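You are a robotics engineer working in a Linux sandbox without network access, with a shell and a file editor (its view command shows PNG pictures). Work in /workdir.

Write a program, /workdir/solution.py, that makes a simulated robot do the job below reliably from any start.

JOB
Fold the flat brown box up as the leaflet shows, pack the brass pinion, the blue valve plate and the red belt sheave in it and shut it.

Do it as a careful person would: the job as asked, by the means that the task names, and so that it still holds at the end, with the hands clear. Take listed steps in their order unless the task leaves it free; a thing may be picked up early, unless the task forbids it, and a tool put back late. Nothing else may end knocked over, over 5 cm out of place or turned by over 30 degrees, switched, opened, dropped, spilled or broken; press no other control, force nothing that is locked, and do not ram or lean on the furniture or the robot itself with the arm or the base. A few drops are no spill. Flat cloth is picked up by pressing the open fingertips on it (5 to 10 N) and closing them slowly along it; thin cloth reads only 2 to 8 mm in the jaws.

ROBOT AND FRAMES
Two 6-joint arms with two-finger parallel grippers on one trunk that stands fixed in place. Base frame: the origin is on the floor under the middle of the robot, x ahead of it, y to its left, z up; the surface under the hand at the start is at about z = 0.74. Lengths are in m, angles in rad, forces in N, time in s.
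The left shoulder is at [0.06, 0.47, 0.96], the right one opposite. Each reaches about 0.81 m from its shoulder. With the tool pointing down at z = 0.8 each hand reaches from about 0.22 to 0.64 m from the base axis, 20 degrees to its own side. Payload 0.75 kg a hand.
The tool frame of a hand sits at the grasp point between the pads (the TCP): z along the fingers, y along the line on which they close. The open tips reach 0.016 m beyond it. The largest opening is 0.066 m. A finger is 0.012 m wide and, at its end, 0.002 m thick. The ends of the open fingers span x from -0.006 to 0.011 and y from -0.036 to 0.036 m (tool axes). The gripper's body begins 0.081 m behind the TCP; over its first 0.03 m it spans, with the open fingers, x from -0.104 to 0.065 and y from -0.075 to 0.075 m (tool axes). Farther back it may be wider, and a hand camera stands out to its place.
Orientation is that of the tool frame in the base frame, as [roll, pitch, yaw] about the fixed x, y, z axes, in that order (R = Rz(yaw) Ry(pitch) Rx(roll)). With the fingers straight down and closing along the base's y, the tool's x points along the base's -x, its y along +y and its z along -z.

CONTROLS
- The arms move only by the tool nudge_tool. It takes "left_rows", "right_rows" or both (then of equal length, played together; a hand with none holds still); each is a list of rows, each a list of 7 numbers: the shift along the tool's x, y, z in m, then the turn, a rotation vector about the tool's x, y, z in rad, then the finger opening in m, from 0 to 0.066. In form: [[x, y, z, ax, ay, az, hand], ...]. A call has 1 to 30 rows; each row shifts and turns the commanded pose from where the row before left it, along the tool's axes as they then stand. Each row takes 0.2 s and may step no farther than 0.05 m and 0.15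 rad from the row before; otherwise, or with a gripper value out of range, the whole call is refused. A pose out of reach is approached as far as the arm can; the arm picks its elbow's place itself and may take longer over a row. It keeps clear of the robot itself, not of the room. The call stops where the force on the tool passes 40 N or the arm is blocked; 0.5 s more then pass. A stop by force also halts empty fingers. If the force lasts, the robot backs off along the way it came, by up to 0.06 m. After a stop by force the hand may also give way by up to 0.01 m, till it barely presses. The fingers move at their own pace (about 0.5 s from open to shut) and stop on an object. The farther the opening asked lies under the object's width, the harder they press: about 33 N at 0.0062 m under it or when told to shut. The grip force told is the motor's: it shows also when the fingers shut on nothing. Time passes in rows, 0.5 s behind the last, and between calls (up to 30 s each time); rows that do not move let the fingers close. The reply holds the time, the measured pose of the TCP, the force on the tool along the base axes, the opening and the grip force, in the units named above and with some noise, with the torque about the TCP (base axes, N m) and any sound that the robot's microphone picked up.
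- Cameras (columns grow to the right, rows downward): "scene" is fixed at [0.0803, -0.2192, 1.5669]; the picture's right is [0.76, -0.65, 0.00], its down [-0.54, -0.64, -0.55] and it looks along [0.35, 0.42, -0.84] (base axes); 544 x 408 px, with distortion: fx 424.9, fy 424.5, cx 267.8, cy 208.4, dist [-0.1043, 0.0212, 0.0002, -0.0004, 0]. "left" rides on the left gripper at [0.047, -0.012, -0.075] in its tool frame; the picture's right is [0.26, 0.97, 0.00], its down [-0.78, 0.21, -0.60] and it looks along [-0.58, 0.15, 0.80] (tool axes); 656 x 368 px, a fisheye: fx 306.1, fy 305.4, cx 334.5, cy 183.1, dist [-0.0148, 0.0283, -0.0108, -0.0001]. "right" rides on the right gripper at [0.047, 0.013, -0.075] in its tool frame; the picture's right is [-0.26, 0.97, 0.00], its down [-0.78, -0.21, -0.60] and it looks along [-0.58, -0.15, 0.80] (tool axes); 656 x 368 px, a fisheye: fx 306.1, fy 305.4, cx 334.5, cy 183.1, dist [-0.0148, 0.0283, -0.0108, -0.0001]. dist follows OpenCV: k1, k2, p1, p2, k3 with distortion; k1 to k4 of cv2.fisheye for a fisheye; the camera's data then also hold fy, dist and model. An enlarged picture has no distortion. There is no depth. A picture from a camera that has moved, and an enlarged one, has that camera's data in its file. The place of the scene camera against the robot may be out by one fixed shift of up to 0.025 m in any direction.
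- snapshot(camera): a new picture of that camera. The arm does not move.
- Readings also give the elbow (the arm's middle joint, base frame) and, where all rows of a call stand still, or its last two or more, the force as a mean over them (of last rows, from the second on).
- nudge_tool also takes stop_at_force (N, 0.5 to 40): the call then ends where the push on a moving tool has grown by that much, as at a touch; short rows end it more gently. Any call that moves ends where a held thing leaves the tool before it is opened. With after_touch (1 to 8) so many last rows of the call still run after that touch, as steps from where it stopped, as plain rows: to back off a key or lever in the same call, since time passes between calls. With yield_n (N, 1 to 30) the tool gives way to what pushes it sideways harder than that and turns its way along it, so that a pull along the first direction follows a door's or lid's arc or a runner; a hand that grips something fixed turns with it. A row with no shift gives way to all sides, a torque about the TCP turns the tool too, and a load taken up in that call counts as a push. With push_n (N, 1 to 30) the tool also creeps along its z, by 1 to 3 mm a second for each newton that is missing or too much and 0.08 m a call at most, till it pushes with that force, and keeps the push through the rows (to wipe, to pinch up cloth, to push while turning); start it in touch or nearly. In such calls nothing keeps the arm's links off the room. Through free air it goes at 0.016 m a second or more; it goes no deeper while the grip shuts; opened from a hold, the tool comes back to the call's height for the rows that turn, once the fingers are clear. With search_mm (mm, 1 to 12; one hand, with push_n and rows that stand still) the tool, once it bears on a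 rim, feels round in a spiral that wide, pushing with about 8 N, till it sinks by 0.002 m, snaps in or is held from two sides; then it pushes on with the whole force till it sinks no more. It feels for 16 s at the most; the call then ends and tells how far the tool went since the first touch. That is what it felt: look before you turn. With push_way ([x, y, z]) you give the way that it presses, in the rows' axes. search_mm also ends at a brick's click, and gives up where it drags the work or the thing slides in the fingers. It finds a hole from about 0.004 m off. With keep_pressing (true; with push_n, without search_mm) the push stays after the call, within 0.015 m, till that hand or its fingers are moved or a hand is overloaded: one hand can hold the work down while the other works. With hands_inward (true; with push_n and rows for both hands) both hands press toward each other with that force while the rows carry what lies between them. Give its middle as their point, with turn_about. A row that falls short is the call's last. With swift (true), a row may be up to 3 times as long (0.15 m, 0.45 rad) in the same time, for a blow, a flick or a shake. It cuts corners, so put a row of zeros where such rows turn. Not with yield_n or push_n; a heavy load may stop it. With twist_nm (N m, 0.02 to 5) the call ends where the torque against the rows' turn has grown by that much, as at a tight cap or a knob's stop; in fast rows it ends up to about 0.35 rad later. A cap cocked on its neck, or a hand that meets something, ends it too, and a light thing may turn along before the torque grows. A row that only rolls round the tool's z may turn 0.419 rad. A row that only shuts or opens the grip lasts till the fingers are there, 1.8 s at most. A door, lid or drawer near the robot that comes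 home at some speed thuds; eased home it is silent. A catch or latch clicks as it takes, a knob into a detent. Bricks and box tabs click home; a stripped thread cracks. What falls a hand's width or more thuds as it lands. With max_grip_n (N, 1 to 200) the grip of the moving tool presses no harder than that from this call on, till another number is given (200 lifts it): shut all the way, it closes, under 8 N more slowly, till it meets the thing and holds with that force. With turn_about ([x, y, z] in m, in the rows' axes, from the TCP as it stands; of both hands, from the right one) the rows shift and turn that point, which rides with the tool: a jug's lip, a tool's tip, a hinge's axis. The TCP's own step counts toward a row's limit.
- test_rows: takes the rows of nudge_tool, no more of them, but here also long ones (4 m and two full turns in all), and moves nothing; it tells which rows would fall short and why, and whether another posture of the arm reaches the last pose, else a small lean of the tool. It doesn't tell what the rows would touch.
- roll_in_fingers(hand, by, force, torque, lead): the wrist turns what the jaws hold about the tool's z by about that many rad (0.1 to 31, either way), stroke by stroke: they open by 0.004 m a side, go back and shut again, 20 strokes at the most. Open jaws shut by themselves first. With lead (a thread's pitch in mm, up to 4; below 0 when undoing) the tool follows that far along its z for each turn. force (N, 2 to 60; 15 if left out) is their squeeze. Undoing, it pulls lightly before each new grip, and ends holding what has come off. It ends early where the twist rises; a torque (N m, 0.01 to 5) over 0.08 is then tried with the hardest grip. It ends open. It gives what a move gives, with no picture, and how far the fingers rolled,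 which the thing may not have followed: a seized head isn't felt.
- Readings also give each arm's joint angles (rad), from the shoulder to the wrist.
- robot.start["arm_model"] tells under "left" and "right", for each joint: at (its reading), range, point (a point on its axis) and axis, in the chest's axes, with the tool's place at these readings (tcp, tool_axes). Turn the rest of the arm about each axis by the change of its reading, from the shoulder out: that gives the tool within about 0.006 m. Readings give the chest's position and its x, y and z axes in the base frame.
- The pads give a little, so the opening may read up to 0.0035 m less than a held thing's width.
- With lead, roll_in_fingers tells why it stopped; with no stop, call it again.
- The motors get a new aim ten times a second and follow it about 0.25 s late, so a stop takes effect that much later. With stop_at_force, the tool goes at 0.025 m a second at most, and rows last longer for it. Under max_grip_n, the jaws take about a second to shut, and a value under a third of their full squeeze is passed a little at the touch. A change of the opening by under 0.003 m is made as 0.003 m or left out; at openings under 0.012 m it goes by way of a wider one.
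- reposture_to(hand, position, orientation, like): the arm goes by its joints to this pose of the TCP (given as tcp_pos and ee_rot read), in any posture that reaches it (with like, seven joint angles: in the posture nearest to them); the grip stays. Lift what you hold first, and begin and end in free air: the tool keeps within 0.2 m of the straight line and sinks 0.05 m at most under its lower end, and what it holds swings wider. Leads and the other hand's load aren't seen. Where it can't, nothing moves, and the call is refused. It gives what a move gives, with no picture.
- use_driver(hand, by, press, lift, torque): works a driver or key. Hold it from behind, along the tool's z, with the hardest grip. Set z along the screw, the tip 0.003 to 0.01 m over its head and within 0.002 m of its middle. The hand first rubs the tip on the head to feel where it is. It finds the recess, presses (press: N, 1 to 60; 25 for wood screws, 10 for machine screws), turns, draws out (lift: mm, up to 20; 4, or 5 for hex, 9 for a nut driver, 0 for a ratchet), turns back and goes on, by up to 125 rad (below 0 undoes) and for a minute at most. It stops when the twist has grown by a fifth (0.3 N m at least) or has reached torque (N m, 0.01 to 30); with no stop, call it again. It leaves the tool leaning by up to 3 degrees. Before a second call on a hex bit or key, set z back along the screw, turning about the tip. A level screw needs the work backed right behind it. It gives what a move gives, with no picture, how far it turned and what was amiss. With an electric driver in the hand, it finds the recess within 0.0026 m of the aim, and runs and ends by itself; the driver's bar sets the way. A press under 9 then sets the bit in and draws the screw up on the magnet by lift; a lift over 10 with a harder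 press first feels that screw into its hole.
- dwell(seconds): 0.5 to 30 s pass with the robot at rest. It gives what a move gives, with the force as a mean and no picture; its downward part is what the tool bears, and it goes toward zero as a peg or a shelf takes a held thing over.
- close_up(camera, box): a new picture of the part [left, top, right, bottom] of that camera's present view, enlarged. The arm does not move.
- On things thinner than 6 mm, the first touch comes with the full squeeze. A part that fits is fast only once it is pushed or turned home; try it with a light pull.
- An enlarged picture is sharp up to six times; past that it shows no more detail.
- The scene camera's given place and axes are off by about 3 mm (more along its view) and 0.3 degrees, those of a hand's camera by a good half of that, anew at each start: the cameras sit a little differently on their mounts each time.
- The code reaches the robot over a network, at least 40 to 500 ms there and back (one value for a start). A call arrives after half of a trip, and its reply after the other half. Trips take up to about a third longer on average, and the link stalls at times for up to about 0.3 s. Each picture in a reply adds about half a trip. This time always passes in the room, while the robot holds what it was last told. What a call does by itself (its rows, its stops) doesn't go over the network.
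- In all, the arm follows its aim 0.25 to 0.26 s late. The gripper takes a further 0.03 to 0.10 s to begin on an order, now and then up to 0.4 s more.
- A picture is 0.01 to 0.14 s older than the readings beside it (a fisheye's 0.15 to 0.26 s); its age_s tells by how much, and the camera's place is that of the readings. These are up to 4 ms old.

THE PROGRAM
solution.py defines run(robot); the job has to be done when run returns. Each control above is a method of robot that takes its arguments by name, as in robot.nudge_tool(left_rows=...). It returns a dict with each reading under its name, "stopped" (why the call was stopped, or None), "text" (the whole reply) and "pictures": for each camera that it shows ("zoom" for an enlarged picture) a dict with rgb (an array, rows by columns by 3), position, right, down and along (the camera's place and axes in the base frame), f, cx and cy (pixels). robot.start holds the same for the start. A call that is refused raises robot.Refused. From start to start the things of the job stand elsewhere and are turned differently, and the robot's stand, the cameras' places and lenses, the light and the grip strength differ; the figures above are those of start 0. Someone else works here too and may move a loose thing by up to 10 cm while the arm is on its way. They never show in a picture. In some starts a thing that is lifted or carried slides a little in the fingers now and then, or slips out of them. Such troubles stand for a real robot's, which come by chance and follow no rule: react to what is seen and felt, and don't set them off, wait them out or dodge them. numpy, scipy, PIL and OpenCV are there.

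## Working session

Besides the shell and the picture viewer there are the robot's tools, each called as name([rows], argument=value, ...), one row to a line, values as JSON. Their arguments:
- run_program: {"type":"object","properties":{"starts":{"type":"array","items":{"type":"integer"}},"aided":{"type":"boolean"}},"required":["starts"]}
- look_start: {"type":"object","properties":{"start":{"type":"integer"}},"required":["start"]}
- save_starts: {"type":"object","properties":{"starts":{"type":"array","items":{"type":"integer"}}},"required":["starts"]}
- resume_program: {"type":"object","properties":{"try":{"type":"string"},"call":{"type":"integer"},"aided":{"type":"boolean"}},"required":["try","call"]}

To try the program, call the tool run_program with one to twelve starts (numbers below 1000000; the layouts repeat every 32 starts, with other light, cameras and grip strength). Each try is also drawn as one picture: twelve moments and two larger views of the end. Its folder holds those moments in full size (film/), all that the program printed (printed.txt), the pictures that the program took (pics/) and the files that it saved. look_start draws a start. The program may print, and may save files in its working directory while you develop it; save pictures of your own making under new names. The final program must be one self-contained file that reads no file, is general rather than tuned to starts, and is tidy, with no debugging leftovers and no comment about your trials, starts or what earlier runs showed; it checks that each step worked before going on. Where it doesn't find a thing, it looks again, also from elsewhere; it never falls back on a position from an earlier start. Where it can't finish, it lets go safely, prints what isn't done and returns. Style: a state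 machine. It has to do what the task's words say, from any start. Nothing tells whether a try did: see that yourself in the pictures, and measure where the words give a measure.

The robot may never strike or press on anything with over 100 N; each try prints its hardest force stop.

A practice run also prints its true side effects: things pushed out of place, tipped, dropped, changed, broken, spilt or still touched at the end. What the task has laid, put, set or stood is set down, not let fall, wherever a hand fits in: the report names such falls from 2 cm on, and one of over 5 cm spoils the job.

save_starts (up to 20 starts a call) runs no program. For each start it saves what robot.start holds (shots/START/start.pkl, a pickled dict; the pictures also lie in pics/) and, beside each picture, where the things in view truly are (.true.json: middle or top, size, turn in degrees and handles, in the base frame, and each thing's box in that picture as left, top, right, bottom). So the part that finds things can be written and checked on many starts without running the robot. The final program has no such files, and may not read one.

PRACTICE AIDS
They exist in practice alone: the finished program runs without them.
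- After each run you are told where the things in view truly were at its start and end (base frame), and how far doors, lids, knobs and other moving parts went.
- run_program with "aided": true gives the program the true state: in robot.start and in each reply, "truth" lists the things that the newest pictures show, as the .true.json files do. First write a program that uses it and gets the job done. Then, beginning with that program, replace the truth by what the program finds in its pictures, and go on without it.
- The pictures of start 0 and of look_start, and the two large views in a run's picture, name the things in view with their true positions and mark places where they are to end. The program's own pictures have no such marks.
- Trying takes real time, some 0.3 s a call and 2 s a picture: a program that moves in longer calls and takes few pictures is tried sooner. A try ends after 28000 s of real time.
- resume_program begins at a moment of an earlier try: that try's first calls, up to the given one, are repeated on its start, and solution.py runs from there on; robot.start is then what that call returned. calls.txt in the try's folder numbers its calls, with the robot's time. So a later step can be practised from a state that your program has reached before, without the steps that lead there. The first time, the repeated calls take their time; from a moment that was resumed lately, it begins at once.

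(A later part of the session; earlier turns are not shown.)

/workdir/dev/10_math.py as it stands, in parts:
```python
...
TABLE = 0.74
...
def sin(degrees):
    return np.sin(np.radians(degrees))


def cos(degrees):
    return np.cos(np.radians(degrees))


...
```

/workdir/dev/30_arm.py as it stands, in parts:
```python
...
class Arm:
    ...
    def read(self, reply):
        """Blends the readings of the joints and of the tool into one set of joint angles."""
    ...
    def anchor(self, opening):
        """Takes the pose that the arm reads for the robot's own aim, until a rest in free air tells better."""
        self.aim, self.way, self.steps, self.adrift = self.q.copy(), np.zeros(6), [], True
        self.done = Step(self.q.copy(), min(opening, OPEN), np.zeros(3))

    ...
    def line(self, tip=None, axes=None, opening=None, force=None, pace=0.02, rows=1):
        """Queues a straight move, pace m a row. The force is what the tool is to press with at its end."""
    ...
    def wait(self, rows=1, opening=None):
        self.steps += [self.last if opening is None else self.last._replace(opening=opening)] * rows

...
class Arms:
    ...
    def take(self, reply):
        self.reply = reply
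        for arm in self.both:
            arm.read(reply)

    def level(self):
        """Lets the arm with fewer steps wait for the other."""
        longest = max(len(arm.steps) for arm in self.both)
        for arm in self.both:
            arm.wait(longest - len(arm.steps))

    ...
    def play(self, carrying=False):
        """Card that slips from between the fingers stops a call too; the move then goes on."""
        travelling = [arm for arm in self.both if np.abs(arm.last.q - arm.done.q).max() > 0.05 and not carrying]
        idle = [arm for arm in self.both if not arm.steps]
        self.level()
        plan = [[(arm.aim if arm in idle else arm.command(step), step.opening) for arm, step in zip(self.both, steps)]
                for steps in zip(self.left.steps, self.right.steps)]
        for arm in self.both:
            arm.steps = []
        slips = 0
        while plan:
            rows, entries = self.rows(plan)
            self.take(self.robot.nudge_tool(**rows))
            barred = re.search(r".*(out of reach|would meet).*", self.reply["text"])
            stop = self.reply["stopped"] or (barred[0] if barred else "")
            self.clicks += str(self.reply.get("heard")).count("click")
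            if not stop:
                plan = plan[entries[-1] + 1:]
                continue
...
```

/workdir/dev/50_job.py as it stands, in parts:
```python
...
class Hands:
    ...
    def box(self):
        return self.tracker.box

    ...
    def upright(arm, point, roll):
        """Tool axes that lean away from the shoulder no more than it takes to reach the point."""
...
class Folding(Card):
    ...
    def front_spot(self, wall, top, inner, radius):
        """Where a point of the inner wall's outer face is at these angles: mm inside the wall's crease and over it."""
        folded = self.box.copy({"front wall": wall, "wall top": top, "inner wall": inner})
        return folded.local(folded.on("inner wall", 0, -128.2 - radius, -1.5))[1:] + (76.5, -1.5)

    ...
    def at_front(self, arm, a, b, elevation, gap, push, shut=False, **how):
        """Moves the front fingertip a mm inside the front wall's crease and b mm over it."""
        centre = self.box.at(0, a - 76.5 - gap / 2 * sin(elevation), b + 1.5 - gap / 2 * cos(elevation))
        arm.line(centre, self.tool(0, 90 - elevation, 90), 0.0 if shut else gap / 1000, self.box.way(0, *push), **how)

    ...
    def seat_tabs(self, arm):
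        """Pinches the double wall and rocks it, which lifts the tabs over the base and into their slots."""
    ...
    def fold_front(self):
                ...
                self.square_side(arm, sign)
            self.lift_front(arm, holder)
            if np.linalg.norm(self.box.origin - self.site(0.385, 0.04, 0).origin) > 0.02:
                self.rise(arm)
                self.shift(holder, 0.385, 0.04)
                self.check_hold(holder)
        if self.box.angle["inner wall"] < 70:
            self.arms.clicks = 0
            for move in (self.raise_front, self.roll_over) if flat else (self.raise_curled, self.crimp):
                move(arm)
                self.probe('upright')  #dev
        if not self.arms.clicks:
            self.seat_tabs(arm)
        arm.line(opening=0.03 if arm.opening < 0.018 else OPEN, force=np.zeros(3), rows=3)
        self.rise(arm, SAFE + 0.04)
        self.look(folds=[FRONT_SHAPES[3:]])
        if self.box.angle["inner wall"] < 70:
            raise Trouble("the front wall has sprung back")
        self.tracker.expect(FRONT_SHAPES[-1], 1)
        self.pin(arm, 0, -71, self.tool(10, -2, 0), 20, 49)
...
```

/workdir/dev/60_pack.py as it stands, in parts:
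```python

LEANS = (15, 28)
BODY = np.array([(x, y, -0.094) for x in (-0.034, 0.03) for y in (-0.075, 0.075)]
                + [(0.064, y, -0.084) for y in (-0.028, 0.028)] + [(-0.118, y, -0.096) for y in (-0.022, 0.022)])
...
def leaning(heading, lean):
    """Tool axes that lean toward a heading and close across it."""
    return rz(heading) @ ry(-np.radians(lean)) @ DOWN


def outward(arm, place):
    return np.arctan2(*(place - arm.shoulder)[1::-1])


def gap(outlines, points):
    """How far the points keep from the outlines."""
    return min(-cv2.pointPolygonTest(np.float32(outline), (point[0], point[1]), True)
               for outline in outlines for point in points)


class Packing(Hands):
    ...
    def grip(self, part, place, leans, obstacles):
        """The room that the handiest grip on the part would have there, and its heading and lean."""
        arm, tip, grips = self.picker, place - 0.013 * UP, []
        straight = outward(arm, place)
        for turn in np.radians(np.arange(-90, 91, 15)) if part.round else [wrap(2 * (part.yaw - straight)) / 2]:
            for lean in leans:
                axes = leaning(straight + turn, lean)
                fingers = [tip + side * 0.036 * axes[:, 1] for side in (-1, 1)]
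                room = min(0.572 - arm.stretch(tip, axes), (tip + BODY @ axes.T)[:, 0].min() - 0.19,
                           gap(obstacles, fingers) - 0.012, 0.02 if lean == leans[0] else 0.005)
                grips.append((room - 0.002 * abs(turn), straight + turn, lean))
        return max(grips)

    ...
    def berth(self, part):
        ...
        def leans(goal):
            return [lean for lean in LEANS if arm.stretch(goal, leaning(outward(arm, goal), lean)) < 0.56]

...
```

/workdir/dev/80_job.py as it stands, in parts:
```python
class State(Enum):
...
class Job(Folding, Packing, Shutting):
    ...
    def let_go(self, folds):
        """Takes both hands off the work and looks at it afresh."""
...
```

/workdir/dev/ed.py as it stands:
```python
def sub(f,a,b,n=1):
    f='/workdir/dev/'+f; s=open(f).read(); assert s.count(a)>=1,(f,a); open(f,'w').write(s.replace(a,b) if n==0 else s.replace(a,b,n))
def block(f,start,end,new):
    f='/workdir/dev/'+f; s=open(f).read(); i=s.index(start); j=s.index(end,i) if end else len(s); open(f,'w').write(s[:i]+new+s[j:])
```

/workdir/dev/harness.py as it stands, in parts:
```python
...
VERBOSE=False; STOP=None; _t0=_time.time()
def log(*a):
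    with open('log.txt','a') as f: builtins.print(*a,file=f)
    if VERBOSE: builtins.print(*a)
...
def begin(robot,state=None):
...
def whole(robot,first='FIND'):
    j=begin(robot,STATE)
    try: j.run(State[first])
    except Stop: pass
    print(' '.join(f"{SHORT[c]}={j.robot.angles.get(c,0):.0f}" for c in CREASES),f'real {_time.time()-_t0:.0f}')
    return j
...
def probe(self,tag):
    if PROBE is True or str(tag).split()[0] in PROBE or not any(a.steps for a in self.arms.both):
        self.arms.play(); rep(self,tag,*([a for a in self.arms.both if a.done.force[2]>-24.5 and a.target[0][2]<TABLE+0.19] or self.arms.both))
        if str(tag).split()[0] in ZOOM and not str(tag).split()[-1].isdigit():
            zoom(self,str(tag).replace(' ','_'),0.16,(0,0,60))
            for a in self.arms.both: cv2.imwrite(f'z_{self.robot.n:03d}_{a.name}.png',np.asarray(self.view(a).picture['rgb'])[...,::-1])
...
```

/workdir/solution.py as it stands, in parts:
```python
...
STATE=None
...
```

```bash
cd /workdir && awk '/def raise_front/,/def seat_tabs/' dev/old/c14a/50_job.py; grep -h -E "^   rolled" runs/0[5-9]*/log.txt runs/1[01]*/log.txt | cut -c1-130 | tail -25; echo; awk '/FRONT_WALL/,/BACK_WALL/' runs/116_start26/log.txt | head -30 | cut -c1-170
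```

```text
    def raise_front(self, arm):
        """The front finger gets under the inner wall's edge and raises the wall against the ears."""
        go, now = partial(self.at_front, arm), np.array([self.box.angle[crease] for crease in FRONT])

        def behind(angles):
            edge, face = (self.front_spot(*angles, r) for r in (44.3, np.interp(sum(angles), (90, 120), (29, 22))))
            share = np.interp(sum(angles), (70, 100), (0, 1))
            return np.maximum((1 - share) * (edge + (1, -16)) + share * face, (-100, 3))

        a, b = behind(now)
        go(a - 15, b + 30, 58, 0, (0, 0))
        go(a - 11, b, 58, 0, (0, 0))
        go(a, b, 58, 0, (4, 0), rows=3)
        self.probe('under')  #dev
        for more in np.r_[2:9:2, np.arange(88 - now[0], 9, -5)[::-1]]:
            angles = now + (more, min(14, 1.4 * more), min(7, 0.7 * more))
            tilt = max(70, sum(angles))
            go(*behind(angles), 58, np.interp(angles[0], (45, 88), (0, 66)), 4.5 * np.array([sin(tilt), cos(tilt)]))

    def raise_curled(self, arm):
        """The rear finger raises a wall that has sprung back, while the front finger keeps over the inner wall."""
        def go(wall, a, b, push):
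            slope = np.interp(wall, (48, 88), (35, 58))
            tip = a - 24 * cos(wall) + 66 * sin(slope), b + 24 * sin(wall) + 66 * cos(slope)
            self.at_front(arm, *tip, slope, 66, (push, 0))

        first = self.box.angle["front wall"]
        go(first, -60, 40, 0)
        go(first, -45, 0, 0)
        arm.wait(1)
        for share in np.linspace(0, 1, 10):
            go(first + share * (90 - first), -1.5, 0, 8 * share)
            self.probe('c')  #dev

    def roll_over(self, arm):
        """The front finger rolls the inner wall over the ears; the rear finger keeps the front wall upright."""
        for turn in np.arange(145, self.box.angle["wall top"] + self.box.angle["inner wall"] + 23, -6.5)[::-1]:
            top = min(92, turn - 12)
            spot = self.front_spot(90, top, turn - top, np.interp(turn, (105, 140), (22, 29)))
            elevation, rear = np.interp(turn, (80, 150), (58, 87)), np.interp(turn, (85, 100, 130), (-30, -12, -1.5))
            push = np.interp(turn, (35, 55, 120, 180), (6, 10, 10, 8)) * np.array([max(0, cos(turn)), -max(0.3, sin(turn))])
            self.at_front(arm, *spot, elevation, min(66, (spot[0] - rear) / sin(elevation)), push)
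        self.probe('rolled')  #dev

    def seat_tabs(self, arm):
   rolled fS=90 FW=88 WT=97 IW=47 | r [-1 -65 19] e[-1 0 -3] F[-8 -11  6] g26.4
   rolled fS=92 fFE=103 FW=90 WT=5 IW=119 | r [-3 -62 30] e[-3 3 8] F[-10 -13 17] g31.0
   rolled fFE=95 nFE=96 WT=58 | r [13 -60 46] e[13 5 24] F[-5 -9 22] g25.9
   rolled fS=89 fFE=89 nFE=90 FW=87 WT=84 IW=63 @=[0.386, 0.054]1 | r [-2 -62 20] e[-2 3 -2] F[-7 -6 4] g25.9
   rolled fS=92 nS=91 fFE=91 nFE=90 FW=88 WT=96 IW=48 @=[0.38, 0.053]3 | r [-1 -66 21] e[-1 -1 -1] F[0 -2 8] g25.8
   rolled fS=92 nS=92 fFE=91 nFE=91 FW=89 WT=98 IW=44 @=[0.384, 0.054]-1 | r [-1 -65 21] e[-1 -1 -1] F[-1 -2 9] g26.4
   rolled fS=91 nS=89 fFE=90 nFE=89 FW=88 WT=83 IW=72 @=[0.378, 0.056]2 | r [-2 -66 16] e[-2 -1 -6] F[0 0 -1] g25.5
   rolled fS=91 nS=92 fFE=90 nFE=91 FW=88 WT=92 IW=55 @=[0.38, 0.049]3 | r [-2 -66 20] e[-2 -1 -2] F[3 0 8] g26.1
   rolled fS=92 nS=92 fFE=91 nFE=91 FW=88 WT=93 IW=52 @=[0.384, 0.049]-1 | r [0 -65 21] e[0 0 -1] F[-8 -10  6] g25.8
   rolled fS=91 nS=90 fFE=90 nFE=90 FW=88 WT=98 IW=53 @=[0.382, 0.051]7 | r [-2 -67 18] e[-2 -2 -4] F[-5 -8 7] g25.0
   rolled nS=90 fFE=90 nFE=90 fBE=93 nBE=89 FW=88 WT=98 IW=50 @=[0.382, 0.054]3 | r [1 -66 19] e[1 -1 -3] F[3 1 7] g26.0
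   rolled fS=91 nS=91 fFE=90 nFE=90 fBE=92 nBE=88 FW=88 WT=97 IW=53 @=[0.388, 0.053]3 | r [-2 -66 19] e[-2 -1 -3] F[-1 -2 3] g24.8
   rolled nS=91 fFE=90 nFE=90 fBE=92 nBE=89 FW=88 WT=84 IW=68 @=[0.376, 0.057]3 | r [-2 -66 17] e[-2 -1 -5] F[-1 -3 2] g25.8
   rolled nS=90 fFE=90 nFE=90 fBE=93 nBE=89 FW=88 WT=96 IW=48 @=[0.384, 0.051]0 | r [-1 -65 20] e[-1 0 -3] F[0 -1 3] g26.4
   rolled nS=90 fFE=90 nFE=90 fBE=92 nBE=89 FW=88 WT=98 IW=46 @=[0.384, 0.05]1 | r [-1 -65 21] e[-1 0 -1] F[-8 -10  8] g26.7
   rolled nS=91 fFE=90 nFE=90 fBE=93 nBE=92 FW=88 WT=98 IW=50 @=[0.382, 0.05]8 | r [-1 -66 19] e[-1 -1 -4] F[-10 -9  6] g26.5
   rolled nS=90 fFE=92 nFE=90 fBE=93 nBE=89 FW=90 WT=98 IW=49 @=[0.382, 0.052]3 | r [1 -66 20] e[1 -1 -2] F[3 2 8] g25.3
   rolled fS=92 nS=92 fFE=90 nFE=90 fBE=92 nBE=91 FW=88 WT=98 IW=44 @=[0.383, 0.055]0 | r [0 -65 22] e[0 0 0] F[-5 -8 8] g26.4
   rolled nS=91 fFE=90 nFE=91 fBE=95 nBE=90 FW=88 WT=92 IW=51 @=[0.379, 0.054]1 | r [-1 -66 21] e[-1 -1 -1] F[-9 -10  7] g26.4
   rolled fS=91 nS=91 fFE=90 nFE=90 fBE=92 nBE=90 FW=88 WT=98 IW=51 @=[0.384, 0.049]2 | r [-2 -67 20] e[-2 -2 -2] F[-9 -12  8] g24
   rolled nS=91 fFE=90 nFE=90 fBE=90 nBE=88 FW=87 WT=80 IW=71 @=[0.377, 0.056]0 | r [-1 -66 19] e[-1 -1 -4] F[-6 -10  3] g26.2
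   rolled nS=91 fFE=90 nFE=91 fBE=90 nBE=87 FW=88 WT=92 IW=56 @=[0.381, 0.057]0 | r [0 -66 18] e[0 -1 -4] F[3 2 7] g26.2
   rolled nFE=92 FW=90 WT=97 | r [0 -65 21] e[0 0 -1] F[0 0 7] g25.1
   rolled  | r [-2 -65 21] e[-2 0 -1] F[-6 -7 3] g26.3
   rolled  | r [-2 -67 23] e[-2 -1 -4] F[-8 -10  5] g22.0

## call 189 FRONT_WALL real 373
   drag l -25 F[ 2. -3. 25.] z1
look 194 [393, 72, 75] m0.01 t=357 d[-3  1]-0 @[0.397, 0.09]3
look 199 [402, 83, 148] m0.00 t=370 d[-2  1]-0 @[0.396, 0.09]3 fS=91/90 nS=90/90 fFE=86/90
look 204 [419, 87, 120] m0.00 t=381 d[-3  1]-0 @[0.397, 0.09]3 WT=6/22(3) IW=18/3(3)
   drag l -25 F[ 1. -0. 29.] z0
look 209 [387, 84, 159] m0.00 t=386 d[-3  2]0 @[0.393, 0.059]3
   seated nS=91 fFE=90 nFE=90 fBE=95 nBE=90 FW=91 WT=58 IW=121 @=[0.393, 0.06]3 | r [0 -74 13] e[0 -1 3] F[-10 -13 10] g8.2
   pushed WT=48 | r [1 -71 12] e[1 2 3] F[7 9 0] g16.6
   pushed  | r [1 -72 10] e[1 1 1] F[8 11 -3] g14.6
   pushed  | r [1 -72 10] e[1 1 0] F[9 11 -3] g14.8
look 219 [395, 79, 141] m0.00 t=417 d[-3  0]0 @[0.393, 0.06]3 fFE=89/91 nFE=89/90 FW=52/52 WT=32/44 IW=72/45(3)
!! Trying to roll the front wall over the ears: the front wall has sprung back
look 224 [480, 442, 523] m0.00 t=426 d[-4  0]0 @[0.393, 0.059]3 nFE=89/85 IW=72/57(3)
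## call 224 FRONT_WALL real 468
look 229 [402, 82, 127] m0.01 t=440 d[-2  0]0 @[0.393, 0.058]3
   HALT stopped in row 12 (right hand): the held [('left', [-3.0, 3.0, 5.0], 0.0), ('right', [2.0, 2.0, -1.0], 32.2)]
   HALT stopped in row 6 (right hand): the held  [('left', [-1.0, 4.0, 3.0], 0.0), ('right', [5.0, 7.0, -0.0], 23.5)]
   seated WT=60 | r [0 -72 14] e[0 1 4] F[-7 -7 5] g8.2
   pushed WT=51 | r [0 -71 12] e[0 2 2] F[9 12 -4] g16.3
   pushed  | r [-1 -71 11] e[-1 2 1] F[9 12 -5] g16.3
   pushed IW=119 | r [-2 -70 10] e[-2 3 1] F[8 12 -4] g16.3
look 240 [397, 83, 174] m0.01 t=473 d[-3  1]-0 @[0.394, 0.059]4 IW=72/47(3)
!! Trying to roll the front wall over the ears: the front wall has sprung back
look 245 [486, 453, 523] m0.00 t=483 d[-4  1]-0 @[0.394, 0.059]4 WT=33/46(3) IW=72/57(3)
## call 245 FRONT_WALL real 534
look 250 [396, 81, 127] m0.01 t=497 d[-2  1]-0 @[0.394, 0.058]4 WT=33/44(3)
   HALT stopped in row 14 (right hand): the held [('left', [-3.0, 3.0, 4.0], 0.0), ('right', [4.0, 7.0, 0.0], 25.3)]
   seated WT=60 | r [0 -72  9] e[0 1 -2] F[-7 -9 4] g8.2
   pushed WT=51 | r [-1 -70  7] e[-1 3 -2] F[10 13 -5] g16.3
```

```bash
cd /workdir && mkdir -p dev/old/c15a && cp dev/[1-8]*.py dev/old/c15a/ && python3 - <<'E'
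exec(open('dev/ed.py').read())
sub('60_pack.py',"LEANS = (15, 28)\n","LEAST_STRETCH = {15: 0.25, 28: 0.39}  # by the tool's lean; any nearer to the shoulder the wrist would stand straight\nLEANS = list(LEAST_STRETCH)\n")
sub('60_pack.py','''def gap(outlines, points):''','''def leeway(arm, tip, heading, lean):
    """How far a leaning tool keeps within the arm's range."""
    stretch = arm.stretch(tip, leaning(heading, lean))
    return min(0.572 - stretch, stretch - LEAST_STRETCH[lean])


def gap(outlines, points):''')
sub('60_pack.py',"room = min(0.572 - arm.stretch(tip, axes), (tip","room = min(leeway(arm, tip, straight + turn, lean), (tip")
sub('60_pack.py',"if arm.stretch(goal, leaning(outward(arm, goal), lean)) < 0.56]","if leeway(arm, goal, outward(arm, goal), lean) > 0.012]")

block('50_job.py','    def raise_curled(self, arm):','    def seat_tabs(self, arm):','''    def behind_front(self, arm, a, b, elevation, gap, push):
        """Moves the rear fingertip a mm inside the front wall's crease and b mm over it."""
        self.at_front(arm, a + gap * sin(elevation), b + gap * cos(elevation), elevation, gap, (push, 0))

    def raise_curled(self, arm):
        """The rear finger raises a wall that has sprung back, while the front finger keeps over the inner wall."""
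        first = self.box.angle["front wall"]
        slope = partial(np.interp, xp=(48, 88), fp=(35, 58))
        for a, b in ((-60, 40), (-45, 0), (-45, 0)):
            self.behind_front(arm, a - 24 * cos(first), b + 24 * sin(first), slope(first), 66, 0)
        for wall, push in np.linspace((first, 0), (90, 8), 10):
            self.behind_front(arm, -1.5 - 24 * cos(wall), 24 * sin(wall), slope(wall), 66, push)
            self.probe('c')  #dev

    def roll_over(self, arm):
        """The front finger rolls the inner wall over the ears; the rear finger keeps the front wall upright.

        It presses close to the ridge first, so that the wall top takes its set, and then takes a longer lever."""
        def press(turn, radius, share=1.0):
            top = min(92, turn - 12)
            a, b = self.front_spot(90, top, turn - top, radius)
            elevation, rear = np.interp(turn, (80, 150), (58, 87)), np.interp(turn, (85, 100, 130), (-30, -12, -1.5))
            push = np.interp(turn, (35, 55, 120, 180), (6, 10, 10, 8)) * np.array([max(0, cos(turn)), -max(0.3, sin(turn))])
            self.at_front(arm, a, b, elevation, min(66, (a - rear) / sin(elevation)), share * push)

        first = self.box.angle["wall top"] + self.box.angle["inner wall"] + 23
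        if first < 100:
            for turn in np.arange(110, first, -6.5)[::-1]:
                press(turn, 12)
                self.probe(f'ro {turn:.0f}x')  #dev
            arm.wait(3)
            self.probe('topped')  #dev
            for turn, radius in np.linspace((95, 13), (72, 22), 4):
                press(turn, radius, 0)
            self.probe('eased')  #dev
        for turn in np.arange(145, max(first, 78), -6.5)[::-1]:
            press(turn, np.interp(turn, (105, 140), (22, 29)))
        self.probe('rolled')  #dev

    def crimp(self, arm):
        """Pinches the top of a tightly curled wall and turns it in."""
        for pose in np.linspace((-1.5, 28, 56, 62, 8), (-1.5, 34, 35, 28, 6), 7):
            self.behind_front(arm, *pose)
        self.at_front(arm, 15, 41, 40, 26, (2, -3), rows=4)
        self.at_front(arm, 13, 40, 40, 22, (12, -12), shut=True, rows=4)
        for elevation in np.linspace(47, 100, 9):
            gap = np.interp(elevation, (40, 60, 85), (22, 15, 9))
            self.at_front(arm, gap * sin(elevation) - 1.5, 48 - 0.2 * elevation, elevation, gap, (7, -20), True, pace=0.03)
        arm.wait(2)
        self.arms.play()
        self.probe('crimped')  #dev
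        arm.line(force=np.zeros(3), rows=2)

''')
sub('50_job.py','''            for move in (self.raise_front, self.roll_over) if flat else (self.raise_curled, self.crimp):
                move(arm)
                self.probe('upright')  #dev
''','''            tight = self.box.angle["wall top"] + self.box.angle["inner wall"] > 97
            for move in (self.raise_front if flat else self.raise_curled, self.crimp if tight else self.roll_over):
                move(arm)
''')
sub('30_arm.py','''    def level(self):''','''    def untwist(self, arm):
        """Leaves it to the robot to take a free arm home whose wrist has flipped."""
        if abs(arm.q[3]) > 1.4 and arm.q[4] < 0.1 and arm.pose[0][2] > TABLE + 0.05:
            usual = self.robot.start[arm.name + "_joint angles"]
            self.take(self.robot.reposture_to(hand=arm.name, position=arm.home.tolist(),
                                              orientation=[np.pi, 0.0, np.pi], like=usual))
            arm.anchor(arm.opening)

    def level(self):''')
sub('80_job.py','''                    arm.steps = []
                    tip, opening''','''                    arm.steps = []
                    self.arms.untwist(arm)
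                    tip, opening''')
E
sed -n '/def seat_tabs/,+2p' dev/50_job.py
dev/mk runs/123_start3/state_32_CLEAR.pkl <<'E'
PROBE=[]; STOP='TURN'; VERBOSE=True
def run(robot):
    j=begin(robot,STATE); j.let_go(()); log(j.right.q, j.right.pose[0])
    try: j.run(State.CLEAR)
    except Stop: pass
E
```

```text
    def seat_tabs(self, arm):
        """Pinches the double wall and rocks it, which lifts the tabs over the base and into their slots."""
        for _ in range(3):
```

resume_program(try="123_start3", call=32, aided=true)

```text
start 3: the program ran to its end; ended at 92 s after 24 calls; force stops 0; side effects: none; picture: runs/124_start3/film.png
truly, at the start (base frame, m): flat brown box middle [0.469, 0.159, 0.741], turned 10.0 degrees; brass pinion middle [0.262, -0.136, 0.749], turned -81.0 degrees; flat brown box inside top [0.469, 0.161, 0.743], turned 10.0 degrees; blue valve plate middle [0.344, -0.115, 0.749], turned -79.0 degrees; red belt sheave middle [0.568, -0.132, 0.749], turned -56.0 degrees; flat brown box back wall middle [0.451, 0.257, 0.741], turned to -0.0 degrees (shut 90.0, open 0.0); flat brown box left back ear middle [0.339, 0.235, 0.741], turned to 0.0 degrees (shut 90.0, open 0.0); flat brown box left side middle [0.357, 0.138, 0.741], turned to 0.0 degrees (shut 90.0, open 0.0); flat brown box lid middle [0.434, 0.349, 0.741], turned to 0.0 degrees (shut 90.0, open 0.0); flat brown box left lid wing middle [0.331, 0.333, 0.741], turned to 0.0 degrees (shut 90.0, open 0.0); flat brown box right back ear middle [0.563, 0.277, 0.741], turned to 0.0 degrees (shut 90.0, open 0.0); flat brown box right side middle [0.581, 0.18, 0.741], turned to 0.0 degrees (shut 90.0, open 0.0); flat brown box front wall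 middle [0.487, 0.061, 0.741], turned to -0.0 degrees (shut 90.0, open 0.0); flat brown box left front ear middle [0.375, 0.038, 0.741], turned to -0.0 degrees (shut 90.0, open 0.0); flat brown box right lid wing middle [0.536, 0.371, 0.741], turned to 0.0 degrees (shut 90.0, open 0.0); flat brown box wall top middle [0.492, 0.036, 0.741], turned to -0.0 degrees (shut 90.0, open 0.0)
truly, at the end (base frame, m): flat brown box middle [0.469, 0.159, 0.741], turned 10.0 degrees; brass pinion middle [0.32, -0.227, 0.749], turned -156.0 degrees; flat brown box inside top [0.469, 0.161, 0.743], turned 10.0 degrees; blue valve plate middle [0.401, -0.289, 0.749], turned -153.0 degrees; red belt sheave middle [0.501, -0.228, 0.749], turned -61.0 degrees; flat brown box lid middle [0.434, 0.349, 0.741], turned to 0.0 degrees (shut 90.0, open 0.0); flat brown box left lid wing middle [0.331, 0.333, 0.741], turned to 0.0 degrees (shut 90.0, open 0.0); flat brown box lid flap middle [0.418, 0.437, 0.741], turned to 0.0 degrees (shut 90.0, open 0.0); flat brown box back wall middle [0.451, 0.257, 0.741], turned to -0.0 degrees (shut 90.0, open 0.0); flat brown box left back ear middle [0.339, 0.235, 0.741], turned to 0.0 degrees (shut 90.0, open 0.0); flat brown box right lid wing middle [0.536, 0.371, 0.741], turned to 0.0 degrees (shut 90.0, open 0.0); flat brown box right back ear middle [0.563, 0.277, 0.741], turned to 0.0 degrees (shut 90.0, open 0.0); flat brown box left side middle [0.357, 0.138, 0.741], turned to 0.0 degrees (shut 90.0, open 0.0); flat brown box right side middle [0.581, 0.18, 0.741], turned to 0.0 degrees (shut 90.0, open 0.0); flat brown box inner wall middle [0.496, 0.011, 0.741], turned to 0.0 degrees (shut 90.0, open 0.0); flat brown box left front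 ear middle [0.375, 0.038, 0.741], turned to -0.0 degrees (shut 90.0, open 0.0)
truly, parts that move: flat brown box back wall turns from 90 (shut) to 0 (open) degrees: -0 at the start, -0 to -0 on the way, -0 at the end; flat brown box left back ear turns from 90 (shut) to 0 (open) degrees: 0 at the start, 0 to 0 on the way, 0 at the end; flat brown box left side turns from 90 (shut) to 0 (open) degrees: 0 at the start, 0 to 0 on the way, 0 at the end; flat brown box lid turns from 90 (shut) to 0 (open) degrees: 0 at the start, 0 to 0 on the way, 0 at the end; flat brown box left lid wing turns from 90 (shut) to 0 (open) degrees: 0 at the start, 0 to 0 on the way, 0 at the end; flat brown box right back ear turns from 90 (shut) to 0 (open) degrees: 0 at the start, 0 to 0 on the way, 0 at the end; flat brown box right side turns from 90 (shut) to 0 (open) degrees: 0 at the start, 0 to 0 on the way, 0 at the end; flat brown box front wall turns from 90 (shut) to 0 (open) degrees: -0 at the start, -0 to -0 on the way, -0 at the end
look 37 [430, 329, 460] m0.00 t=59 d[-7  2]1 @[0.469, 0.159]10
[ 0.672  0.222  1.623 -0.045  1.288 -0.778] [ 0.384 -0.222  0.942]
## call 37 CLEAR real 37
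  seen 40 brass [0.32, -0.227] 0.84[-4  2] 0.76[-3 -5] | blue [0.344, -0.115] 0.81[-6  0]-2 0.78[-4 -4]1 | red [0.568, -0.132] 0.88[-6  1] 0.00
   berth [ 0.5  -0.23] [15] 0.275
  seen 43 brass [0.32, -0.227] 0.40 0.77[-4 -6] | blue [0.344, -0.115] 0.00 0.77[-4 -4]1 | red [0.568, -0.132] 0.89[-5  2] 0.00
   shut @=[0.469, 0.159]10 | r [44 -302  1] e[-3 2 -5] F[-6 -4 2] g49.3
   set  | r [-38 -388  1] e[-3 4 -5] F[2 2 4] g49.3
  seen 48 brass [0.32, -0.227] 0.49 0.76[-3 -5] | blue [0.344, -0.115] 0.00 0.77[-4 -3]1 | red [0.501, -0.228] 0.89[-8  0] 0.84[-3 -3]
   berth [ 0.4  -0.29] [15] 0.154
  seen 51 brass [0.32, -0.227] 0.39 0.74[-3 -6] | blue [0.344, -0.115] 0.81[-6 -1]1 0.79[-4 -3]1 | red [0.501, -0.228] 0.13 0.83[-3 -4]
   shut  | r [-174 -248  5] e[-1 0 -1] F[0 -1 3] g39.8
   set  | r [-146 -430  5] e[-1 2 -1] F[-1 0 4] g39.8
  seen 56 brass [0.32, -0.227] 0.29 0.76[-4 -6] | blue [0.401, -0.289] 0.90[-8 -1]0 0.73[-3 -4]-6 | red [0.501, -0.228] 0.89[-9 -1] 0.84[-3 -4]
## call 56 TURN real 68
```

```bash
cd /workdir && dev/mk runs/123_start0/state_126_FRONT_WALL.pkl <<'E'
PROBE=['kinked','topped','eased','rolled']; STOP='BACK_WALL'; VERBOSE=True
def run(robot): whole(robot,'FRONT_WALL')
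E
```

```text
(no output)
```

resume_program(try="123_start0", call=126, aided=true)

```text
start 0: the program ran to its end; ended at 303 s after 28 calls; force stops 0; side effects: sb box is still touched; picture: runs/125_start0/film.png
truly, at the start (base frame, m): flat brown box middle [0.436, 0.18, 0.741], turned 21.0 degrees; brass pinion middle [0.35, -0.041, 0.749], turned -85.0 degrees; flat brown box inside top [0.436, 0.182, 0.743], turned 21.0 degrees; blue valve plate middle [0.382, -0.143, 0.749], turned -67.0 degrees; red belt sheave middle [0.464, -0.098, 0.749], turned -1.0 degrees; flat brown box left side middle [0.33, 0.139, 0.741], turned to 0.0 degrees (shut 90.0, open 0.0); flat brown box left back ear middle [0.294, 0.231, 0.741], turned to 0.0 degrees (shut 90.0, open 0.0); flat brown box left front ear middle [0.366, 0.044, 0.741], turned to -0.0 degrees (shut 90.0, open 0.0); flat brown box back wall middle [0.401, 0.273, 0.741], turned to -0.0 degrees (shut 90.0, open 0.0); flat brown box front wall middle [0.472, 0.087, 0.741], turned to -0.0 degrees (shut 90.0, open 0.0); flat brown box wall top middle [0.481, 0.063, 0.741], turned to -0.0 degrees (shut 90.0, open 0.0); flat brown box left lid wing middle [0.269, 0.326, 0.741], turned to 0.0 degrees (shut 90.0, open 0.0); flat brown box inner wall middle [0.49, 0.039, 0.741], turned to 0.0 degrees (shut 90.0, open 0.0); flat brown box lid middle [0.367, 0.36, 0.741], turned to 0.0 degrees (shut 90.0, open 0.0); flat brown box right side middle [0.543, 0.221, 0.741], turned to 0.0 degrees (shut 90.0, open 0.0); flat brown box right back ear middle [0.507, 0.313, 0.741], turned to 0.0 degrees (shut 90.0, open 0.0)
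truly, at the end (base frame, m): flat brown box middle [0.38, 0.04, 0.741], turned 2.0 degrees; brass pinion middle [0.435, -0.308, 0.749], turned -118.0 degrees; flat brown box inside top [0.38, 0.041, 0.743], turned 2.0 degrees; blue valve plate middle [0.375, -0.229, 0.749], turned -144.0 degrees; red belt sheave middle [0.497, -0.23, 0.749], turned -15.0 degrees; flat brown box wall top middle [0.383, -0.034, 0.787], turned to 83.7 degrees (shut 90.0, open 0.0); flat brown box back wall middle [0.375, 0.139, 0.742], turned to 0.0 degrees (shut 90.0, open 0.0); flat brown box right back ear middle [0.443, 0.114, 0.764], turned to 93.0 degrees (shut 90.0, open 0.0); flat brown box inner wall middle [0.382, -0.03, 0.765], turned to 95.3 degrees (shut 90.0, open 0.0); flat brown box left back ear middle [0.31, 0.11, 0.764], turned to 91.0 degrees (shut 90.0, open 0.0); flat brown box front wall middle [0.383, -0.037, 0.764], turned to 89.4 degrees (shut 90.0, open 0.0); flat brown box left front ear middle [0.319, -0.036, 0.764], turned to 89.6 degrees (shut 90.0, open 0.0); flat brown box right front ear middle [0.446, -0.031, 0.765], turned to 89.6 degrees (shut 90.0, open 0.0); flat brown box right side middle [0.471, 0.044, 0.764], turned to 88.9 degrees (shut 90.0, open 0.0); flat brown box left side middle [0.288, 0.036, 0.764], turned to 89.2 degrees (shut 90.0, open 0.0); flat brown box lid middle [0.371, 0.233, 0.742], turned to -0.0 degrees (shut 90.0, open 0.0)
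truly, parts that move: flat brown box left side turns from 90 (shut) to 0 (open) degrees: 0 at the start, 0 to 149.7 on the way, 89.2 at the end; flat brown box left back ear turns from 90 (shut) to 0 (open) degrees: 0 at the start, -40.1 to 131.4 on the way, 91 at the end; flat brown box left front ear turns from 90 (shut) to 0 (open) degrees: -0 at the start, -40.1 to 141.6 on the way, 89.6 at the end; flat brown box back wall turns from 90 (shut) to 0 (open) degrees: -0 at the start, -0 to 0.1 on the way, 0 at the end; flat brown box front wall turns from 90 (shut) to 0 (open) degrees: -0 at the start, -0 to 89.6 on the way, 89.4 at the end; flat brown box wall top turns from 90 (shut) to 0 (open) degrees: -0 at the start, -0.1 to 93.3 on the way, 83.7 at the end; flat brown box left lid wing turns from 90 (shut) to 0 (open) degrees: 0 at the start, 0 to 0.1 on the way, 0.1 at the end; flat brown box inner wall turns from 90 (shut) to 0 (open) degrees: 0 at the start, 0 to 100.1 on the way, 95.3 at the end
## call 126 FRONT_WALL real 223
   drag l -25 F[ 2. -2. 25.] z1
look 131 [452, 77, 95] m0.02 t=244 d[ 2 -1]0 @[0.38, 0.039]2 nFE=91/90
look 136 [371, 86, 148] m0.02 t=256 d[2 0]0 @[0.38, 0.039]2 fS=89/89 nS=89/89
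   kinked fS=89 nS=89 fFE=91 nFE=91 fBE=93 nBE=91 WT=44 IW=17 @=[0.38, 0.04]2 | r [ 2 -117  52] e[-3 5 1] F[-5 -15 10] g66.0
look 142 [373, 85, 115] m0.02 t=268 d[ 2 -1]0 @[0.38, 0.04]2 WT=18/18(3) IW=3/1(3)
   topped FW=84 WT=93 IW=15 | r [-2 -72 37] e[-2 0 -2] F[-6 -7 11] g28.6
   eased fFE=89 nFE=89 FW=81 WT=71 IW=8 | r [1 -77 42] e[1 2 1] F[2 1 -3] g64.8
   HALT stopped in row 11 (right hand): the held [('left', [2.0, -1.0, 3.0], 0.0), ('right', [-4.0, -4.0, 1.0], 24.9)]
   rolled FW=87 WT=81 IW=70 | r [0 -67 19] e[0 -2 -4] F[-5 -7 3] g25.0
   HEARD 148 click, click
   seated FW=90 IW=100 | r [0 -74 12] e[0 -1 2] F[-7 -10  7] g8.4
   pushed  | r [1 -75  7] e[1 -2 -3] F[7 9 -5] g16.1
look 153 [316, 86, 64] m0.02 t=296 d[ 2 -2]0 @[0.38, 0.04]2 FW=89/88 WT=80/84(6) IW=99/91(6)
   pressed WT=84 IW=95 | r [0 -69 80] e[0 2 0] F[0 1 -4] g0.0
## call 154 BACK_WALL real 303
fS=89 nS=89 fFE=90 nFE=90 fBE=93 nBE=91 FW=89 WT=84 IW=95 BW=0 L=-0 fW=0 nW=0 FL=0 real 303
```

```bash
cd /workdir && dev/mk <<'E'
PROBE=['in','topped','rolled']
def run(robot): whole(robot)
E
```

```text
(no output)
```

run_program(starts=[3,20,161,162,164,165,166,167,169,170,171,172], aided=true)

```text
start 3: the program ran to its end; ended at 631 s after 319 calls; force stops 0; side effects: none; picture: runs/126_start3/film.png
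truly, at the start (base frame, m): flat brown box middle [0.469, 0.159, 0.741], turned 10.0 degrees; brass pinion middle [0.262, -0.136, 0.749], turned -81.0 degrees; flat brown box inside top [0.469, 0.161, 0.743], turned 10.0 degrees; blue valve plate middle [0.344, -0.115, 0.749], turned -79.0 degrees; red belt sheave middle [0.568, -0.132, 0.749], turned -56.0 degrees; flat brown box back wall middle [0.451, 0.257, 0.741], turned to -0.0 degrees (shut 90.0, open 0.0); flat brown box left back ear middle [0.339, 0.235, 0.741], turned to 0.0 degrees (shut 90.0, open 0.0); flat brown box left side middle [0.357, 0.138, 0.741], turned to 0.0 degrees (shut 90.0, open 0.0); flat brown box lid middle [0.434, 0.349, 0.741], turned to 0.0 degrees (shut 90.0, open 0.0); flat brown box left lid wing middle [0.331, 0.333, 0.741], turned to 0.0 degrees (shut 90.0, open 0.0); flat brown box right back ear middle [0.563, 0.277, 0.741], turned to 0.0 degrees (shut 90.0, open 0.0); flat brown box right side middle [0.581, 0.18, 0.741], turned to 0.0 degrees (shut 90.0, open 0.0); flat brown box front wall middle [0.487, 0.061, 0.741], turned to -0.0 degrees (shut 90.0, open 0.0); flat brown box left front ear middle [0.375, 0.038, 0.741], turned to -0.0 degrees (shut 90.0, open 0.0); flat brown box right lid wing middle [0.536, 0.371, 0.741], turned to 0.0 degrees (shut 90.0, open 0.0); flat brown box wall top middle [0.492, 0.036, 0.741], turned to -0.0 degrees (shut 90.0, open 0.0)
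truly, at the end (base frame, m): flat brown box middle [0.401, -0.016, 0.741], turned 0.0 degrees; flat brown box wall top middle [0.4, -0.09, 0.787], turned to 83.4 degrees (shut 90.0, open 0.0); flat brown box front wall middle [0.4, -0.093, 0.764], turned to 89.4 degrees (shut 90.0, open 0.0); flat brown box inner wall middle [0.4, -0.086, 0.765], turned to 95.6 degrees (shut 90.0, open 0.0); flat brown box lid flap middle [0.4, -0.081, 0.766], turned to 86.9 degrees (shut 90.0, open 0.0); flat brown box lid middle [0.401, -0.009, 0.786], turned to 92.9 degrees (shut 90.0, open 0.0); flat brown box left lid wing middle [0.315, -0.012, 0.768], turned to 94.4 degrees (shut 90.0, open 0.0); flat brown box left side middle [0.309, -0.016, 0.764], turned to 89.2 degrees (shut 90.0, open 0.0); flat brown box right side middle [0.493, -0.016, 0.764], turned to 89.2 degrees (shut 90.0, open 0.0); flat brown box back wall middle [0.401, 0.061, 0.764], turned to 87.9 degrees (shut 90.0, open 0.0); flat brown box left back ear middle [0.335, 0.058, 0.764], turned to 89.9 degrees (shut 90.0, open 0.0); leaflet middle [0.773, 0.132, 0.873], turned -94.0 degrees
truly, parts that move: flat brown box back wall turns from 90 (shut) to 0 (open) degrees: -0 at the start, -0.1 to 90.6 on the way, 87.9 at the end; flat brown box left back ear turns from 90 (shut) to 0 (open) degrees: 0 at the start, -36.7 to 131.7 on the way, 89.9 at the end; flat brown box left side turns from 90 (shut) to 0 (open) degrees: 0 at the start, 0 to 148.8 on the way, 89.2 at the end; flat brown box lid turns from 90 (shut) to 0 (open) degrees: 0 at the start, -0.1 to 92.9 on the way, 92.9 at the end; flat brown box left lid wing turns from 90 (shut) to 0 (open) degrees: 0 at the start, 0 to 163.8 on the way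, 94.4 at the end; flat brown box right back ear turns from 90 (shut) to 0 (open) degrees: 0 at the start, -40.2 to 132.2 on the way, 89.9 at the end; flat brown box right side turns from 90 (shut) to 0 (open) degrees: 0 at the start, 0 to 150.1 on the way, 89.2 at the end; flat brown box front wall turns from 90 (shut) to 0 (open) degrees: -0 at the start, -0 to 89.8 on the way, 89.4 at the end
The box is folded, packed and shut.
fS=89 nS=89 fFE=90 nFE=90 fBE=90 nBE=90 FW=89 WT=83 IW=96 BW=88 L=93 fW=94 nW=94 FL=87 real 867

start 20: the program ran to its end; ended at 614 s after 313 calls; force stops 0; side effects: none; picture: runs/126_start20/film.png
truly, at the start (base frame, m): flat brown box middle [0.386, 0.183, 0.741], turned -9.0 degrees; brass pinion middle [0.226, -0.136, 0.749], turned 80.0 degrees; flat brown box inside top [0.386, 0.185, 0.743], turned -9.0 degrees; blue valve plate middle [0.467, -0.103, 0.749], turned 178.0 degrees; red belt sheave middle [0.307, -0.099, 0.749], turned -169.0 degrees; flat brown box front wall middle [0.37, 0.085, 0.741], turned to -0.0 degrees (shut 90.0, open 0.0); flat brown box left side middle [0.273, 0.2, 0.741], turned to 0.0 degrees (shut 90.0, open 0.0); flat brown box left front ear middle [0.257, 0.1, 0.741], turned to -0.0 degrees (shut 90.0, open 0.0); flat brown box inner wall middle [0.363, 0.034, 0.741], turned to 0.0 degrees (shut 90.0, open 0.0); flat brown box wall top middle [0.367, 0.059, 0.741], turned to -0.0 degrees (shut 90.0, open 0.0); flat brown box back wall middle [0.401, 0.281, 0.741], turned to -0.0 degrees (shut 90.0, open 0.0); flat brown box right front ear middle [0.483, 0.065, 0.741], turned to -0.0 degrees (shut 90.0, open 0.0); flat brown box left back ear middle [0.288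, 0.298, 0.741], turned to 0.0 degrees (shut 90.0, open 0.0); flat brown box right side middle [0.498, 0.166, 0.741], turned to 0.0 degrees (shut 90.0, open 0.0); flat brown box right back ear middle [0.513, 0.263, 0.741], turned to 0.0 degrees (shut 90.0, open 0.0); flat brown box lid middle [0.415, 0.374, 0.741], turned to 0.0 degrees (shut 90.0, open 0.0)
truly, at the end (base frame, m): flat brown box middle [0.395, -0.02, 0.741], turned 0.0 degrees; flat brown box wall top middle [0.395, -0.094, 0.787], turned to 85.8 degrees (shut 90.0, open 0.0); flat brown box front wall middle [0.395, -0.097, 0.764], turned to 89.4 degrees (shut 90.0, open 0.0); flat brown box inner wall middle [0.395, -0.09, 0.765], turned to 93.3 degrees (shut 90.0, open 0.0); flat brown box lid flap middle [0.395, -0.086, 0.767], turned to 86.3 degrees (shut 90.0, open 0.0); flat brown box lid middle [0.395, -0.013, 0.786], turned to 93.3 degrees (shut 90.0, open 0.0); flat brown box left lid wing middle [0.31, -0.016, 0.769], turned to 95.6 degrees (shut 90.0, open 0.0); flat brown box left side middle [0.304, -0.02, 0.764], turned to 89.9 degrees (shut 90.0, open 0.0); flat brown box right side middle [0.486, -0.021, 0.764], turned to 91.6 degrees (shut 90.0, open 0.0); flat brown box back wall middle [0.396, 0.057, 0.764], turned to 87.3 degrees (shut 90.0, open 0.0); leaflet middle [0.729, 0.211, 0.873], turned -94.0 degrees
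truly, parts that move: flat brown box front wall turns from 90 (shut) to 0 (open) degrees: -0 at the start, -0 to 89.9 on the way, 89.4 at the end; flat brown box left side turns from 90 (shut) to 0 (open) degrees: 0 at the start, 0 to 151.4 on the way, 89.9 at the end; flat brown box left front ear turns from 90 (shut) to 0 (open) degrees: -0 at the start, -46.6 to 140.9 on the way, 89.6 at the end; flat brown box inner wall turns from 90 (shut) to 0 (open) degrees: 0 at the start, -0.3 to 108.3 on the way, 93.3 at the end; flat brown box wall top turns from 90 (shut) to 0 (open) degrees: -0 at the start, -0.1 to 95 on the way, 85.8 at the end; flat brown box back wall turns from 90 (shut) to 0 (open) degrees: -0 at the start, -0.2 to 90.6 on the way, 87.3 at the end; flat brown box right front ear turns from 90 (shut) to 0 (open) degrees: -0 at the start, -39.3 to 135.1 on the way, 89.6 at the end; flat brown box left back ear turns from 90 (shut) to 0 (open) degrees: 0 at the start, -46.6 to 141 on the way, 89.4 at the end
The box is folded, packed and shut.
fS=92 nS=90 fFE=90 nFE=90 fBE=95 nBE=89 FW=89 WT=86 IW=93 BW=87 L=93 fW=96 nW=96 FL=86 real 829

start 161: the program ran to its end; ended at 665 s after 303 calls; force stops 0; side effects: none; picture: runs/126_start161/film.png
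truly, at the start (base frame, m): flat brown box middle [0.405, 0.091, 0.741], turned 22.0 degrees; brass pinion middle [0.319, -0.123, 0.749], turned 133.0 degrees; flat brown box inside top [0.404, 0.093, 0.743], turned 22.0 degrees; blue valve plate middle [0.579, -0.147, 0.749], turned 159.0 degrees; red belt sheave middle [0.48, -0.099, 0.749], turned 8.0 degrees; flat brown box left front ear middle [0.338, -0.046, 0.741], turned to -0.0 degrees (shut 90.0, open 0.0); flat brown box left back ear middle [0.262, 0.139, 0.741], turned to 0.0 degrees (shut 90.0, open 0.0); flat brown box inner wall middle [0.462, -0.048, 0.741], turned to 0.0 degrees (shut 90.0, open 0.0); flat brown box left side middle [0.299, 0.048, 0.741], turned to 0.0 degrees (shut 90.0, open 0.0); flat brown box wall top middle [0.453, -0.024, 0.741], turned to -0.0 degrees (shut 90.0, open 0.0); flat brown box front wall middle [0.443, 0.0, 0.741], turned to -0.0 degrees (shut 90.0, open 0.0); flat brown box back wall middle [0.367, 0.183, 0.741], turned to -0.0 degrees (shut 90.0, open 0.0); flat brown box left lid wing middle [0.233, 0.233, 0.741], turned to 0.0 degrees (shut 90.0, open 0.0); flat brown box lid middle [0.331, 0.27, 0.741], turned to -0.0 degrees (shut 90.0, open 0.0); flat brown box right front ear middle [0.549, 0.041, 0.741], turned to -0.0 degrees (shut 90.0, open 0.0); flat brown box right back ear middle [0.472, 0.226, 0.741], turned to 0.0 degrees (shut 90.0, open 0.0)
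truly, at the end (base frame, m): flat brown box middle [0.396, -0.007, 0.741], turned 0.0 degrees; flat brown box wall top middle [0.396, -0.08, 0.787], turned to 88.8 degrees (shut 90.0, open 0.0); flat brown box front wall middle [0.396, -0.083, 0.764], turned to 89.3 degrees (shut 90.0, open 0.0); flat brown box inner wall middle [0.396, -0.076, 0.765], turned to 90.3 degrees (shut 90.0, open 0.0); flat brown box lid flap middle [0.396, -0.072, 0.766], turned to 86.0 degrees (shut 90.0, open 0.0); flat brown box left front ear middle [0.332, -0.08, 0.764], turned to 89.6 degrees (shut 90.0, open 0.0); flat brown box lid middle [0.396, 0.0, 0.785], turned to 93.6 degrees (shut 90.0, open 0.0); flat brown box left lid wing middle [0.31, -0.002, 0.768], turned to 94.5 degrees (shut 90.0, open 0.0); flat brown box left side middle [0.304, -0.006, 0.764], turned to 89.3 degrees (shut 90.0, open 0.0); flat brown box right side middle [0.488, -0.007, 0.764], turned to 89.3 degrees (shut 90.0, open 0.0); flat brown box back wall middle [0.396, 0.071, 0.764], turned to 87.3 degrees (shut 90.0, open 0.0); flat brown box left back ear middle [0.33, 0.067, 0.764], turned to 89.4 degrees (shut 90.0, open 0.0); leaflet middle [0.769, 0.285, 0.873], turned -100.0 degrees
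truly, parts that move: flat brown box left front ear turns from 90 (shut) to 0 (open) degrees: -0 at the start, -46.2 to 131.4 on the way, 89.6 at the end; flat brown box left back ear turns from 90 (shut) to 0 (open) degrees: 0 at the start, -46.2 to 138.6 on the way, 89.4 at the end; flat brown box inner wall turns from 90 (shut) to 0 (open) degrees: 0 at the start, -0.5 to 100.2 on the way, 90.3 at the end; flat brown box left side turns from 90 (shut) to 0 (open) degrees: 0 at the start, 0 to 151.5 on the way, 89.3 at the end; flat brown box wall top turns from 90 (shut) to 0 (open) degrees: -0 at the start, -0.1 to 97.8 on the way, 88.8 at the end; flat brown box front wall turns from 90 (shut) to 0 (open) degrees: -0 at the start, -0 to 90.3 on the way, 89.3 at the end; flat brown box back wall turns from 90 (shut) to 0 (open) degrees: -0 at the start, -0 to 90.6 on the way, 87.3 at the end; flat brown box left lid wing turns from 90 (shut) to 0 (open) degrees: 0 at the start, 0 to 164.9 on the way, 94.5 at the end
The box is folded, packed and shut.
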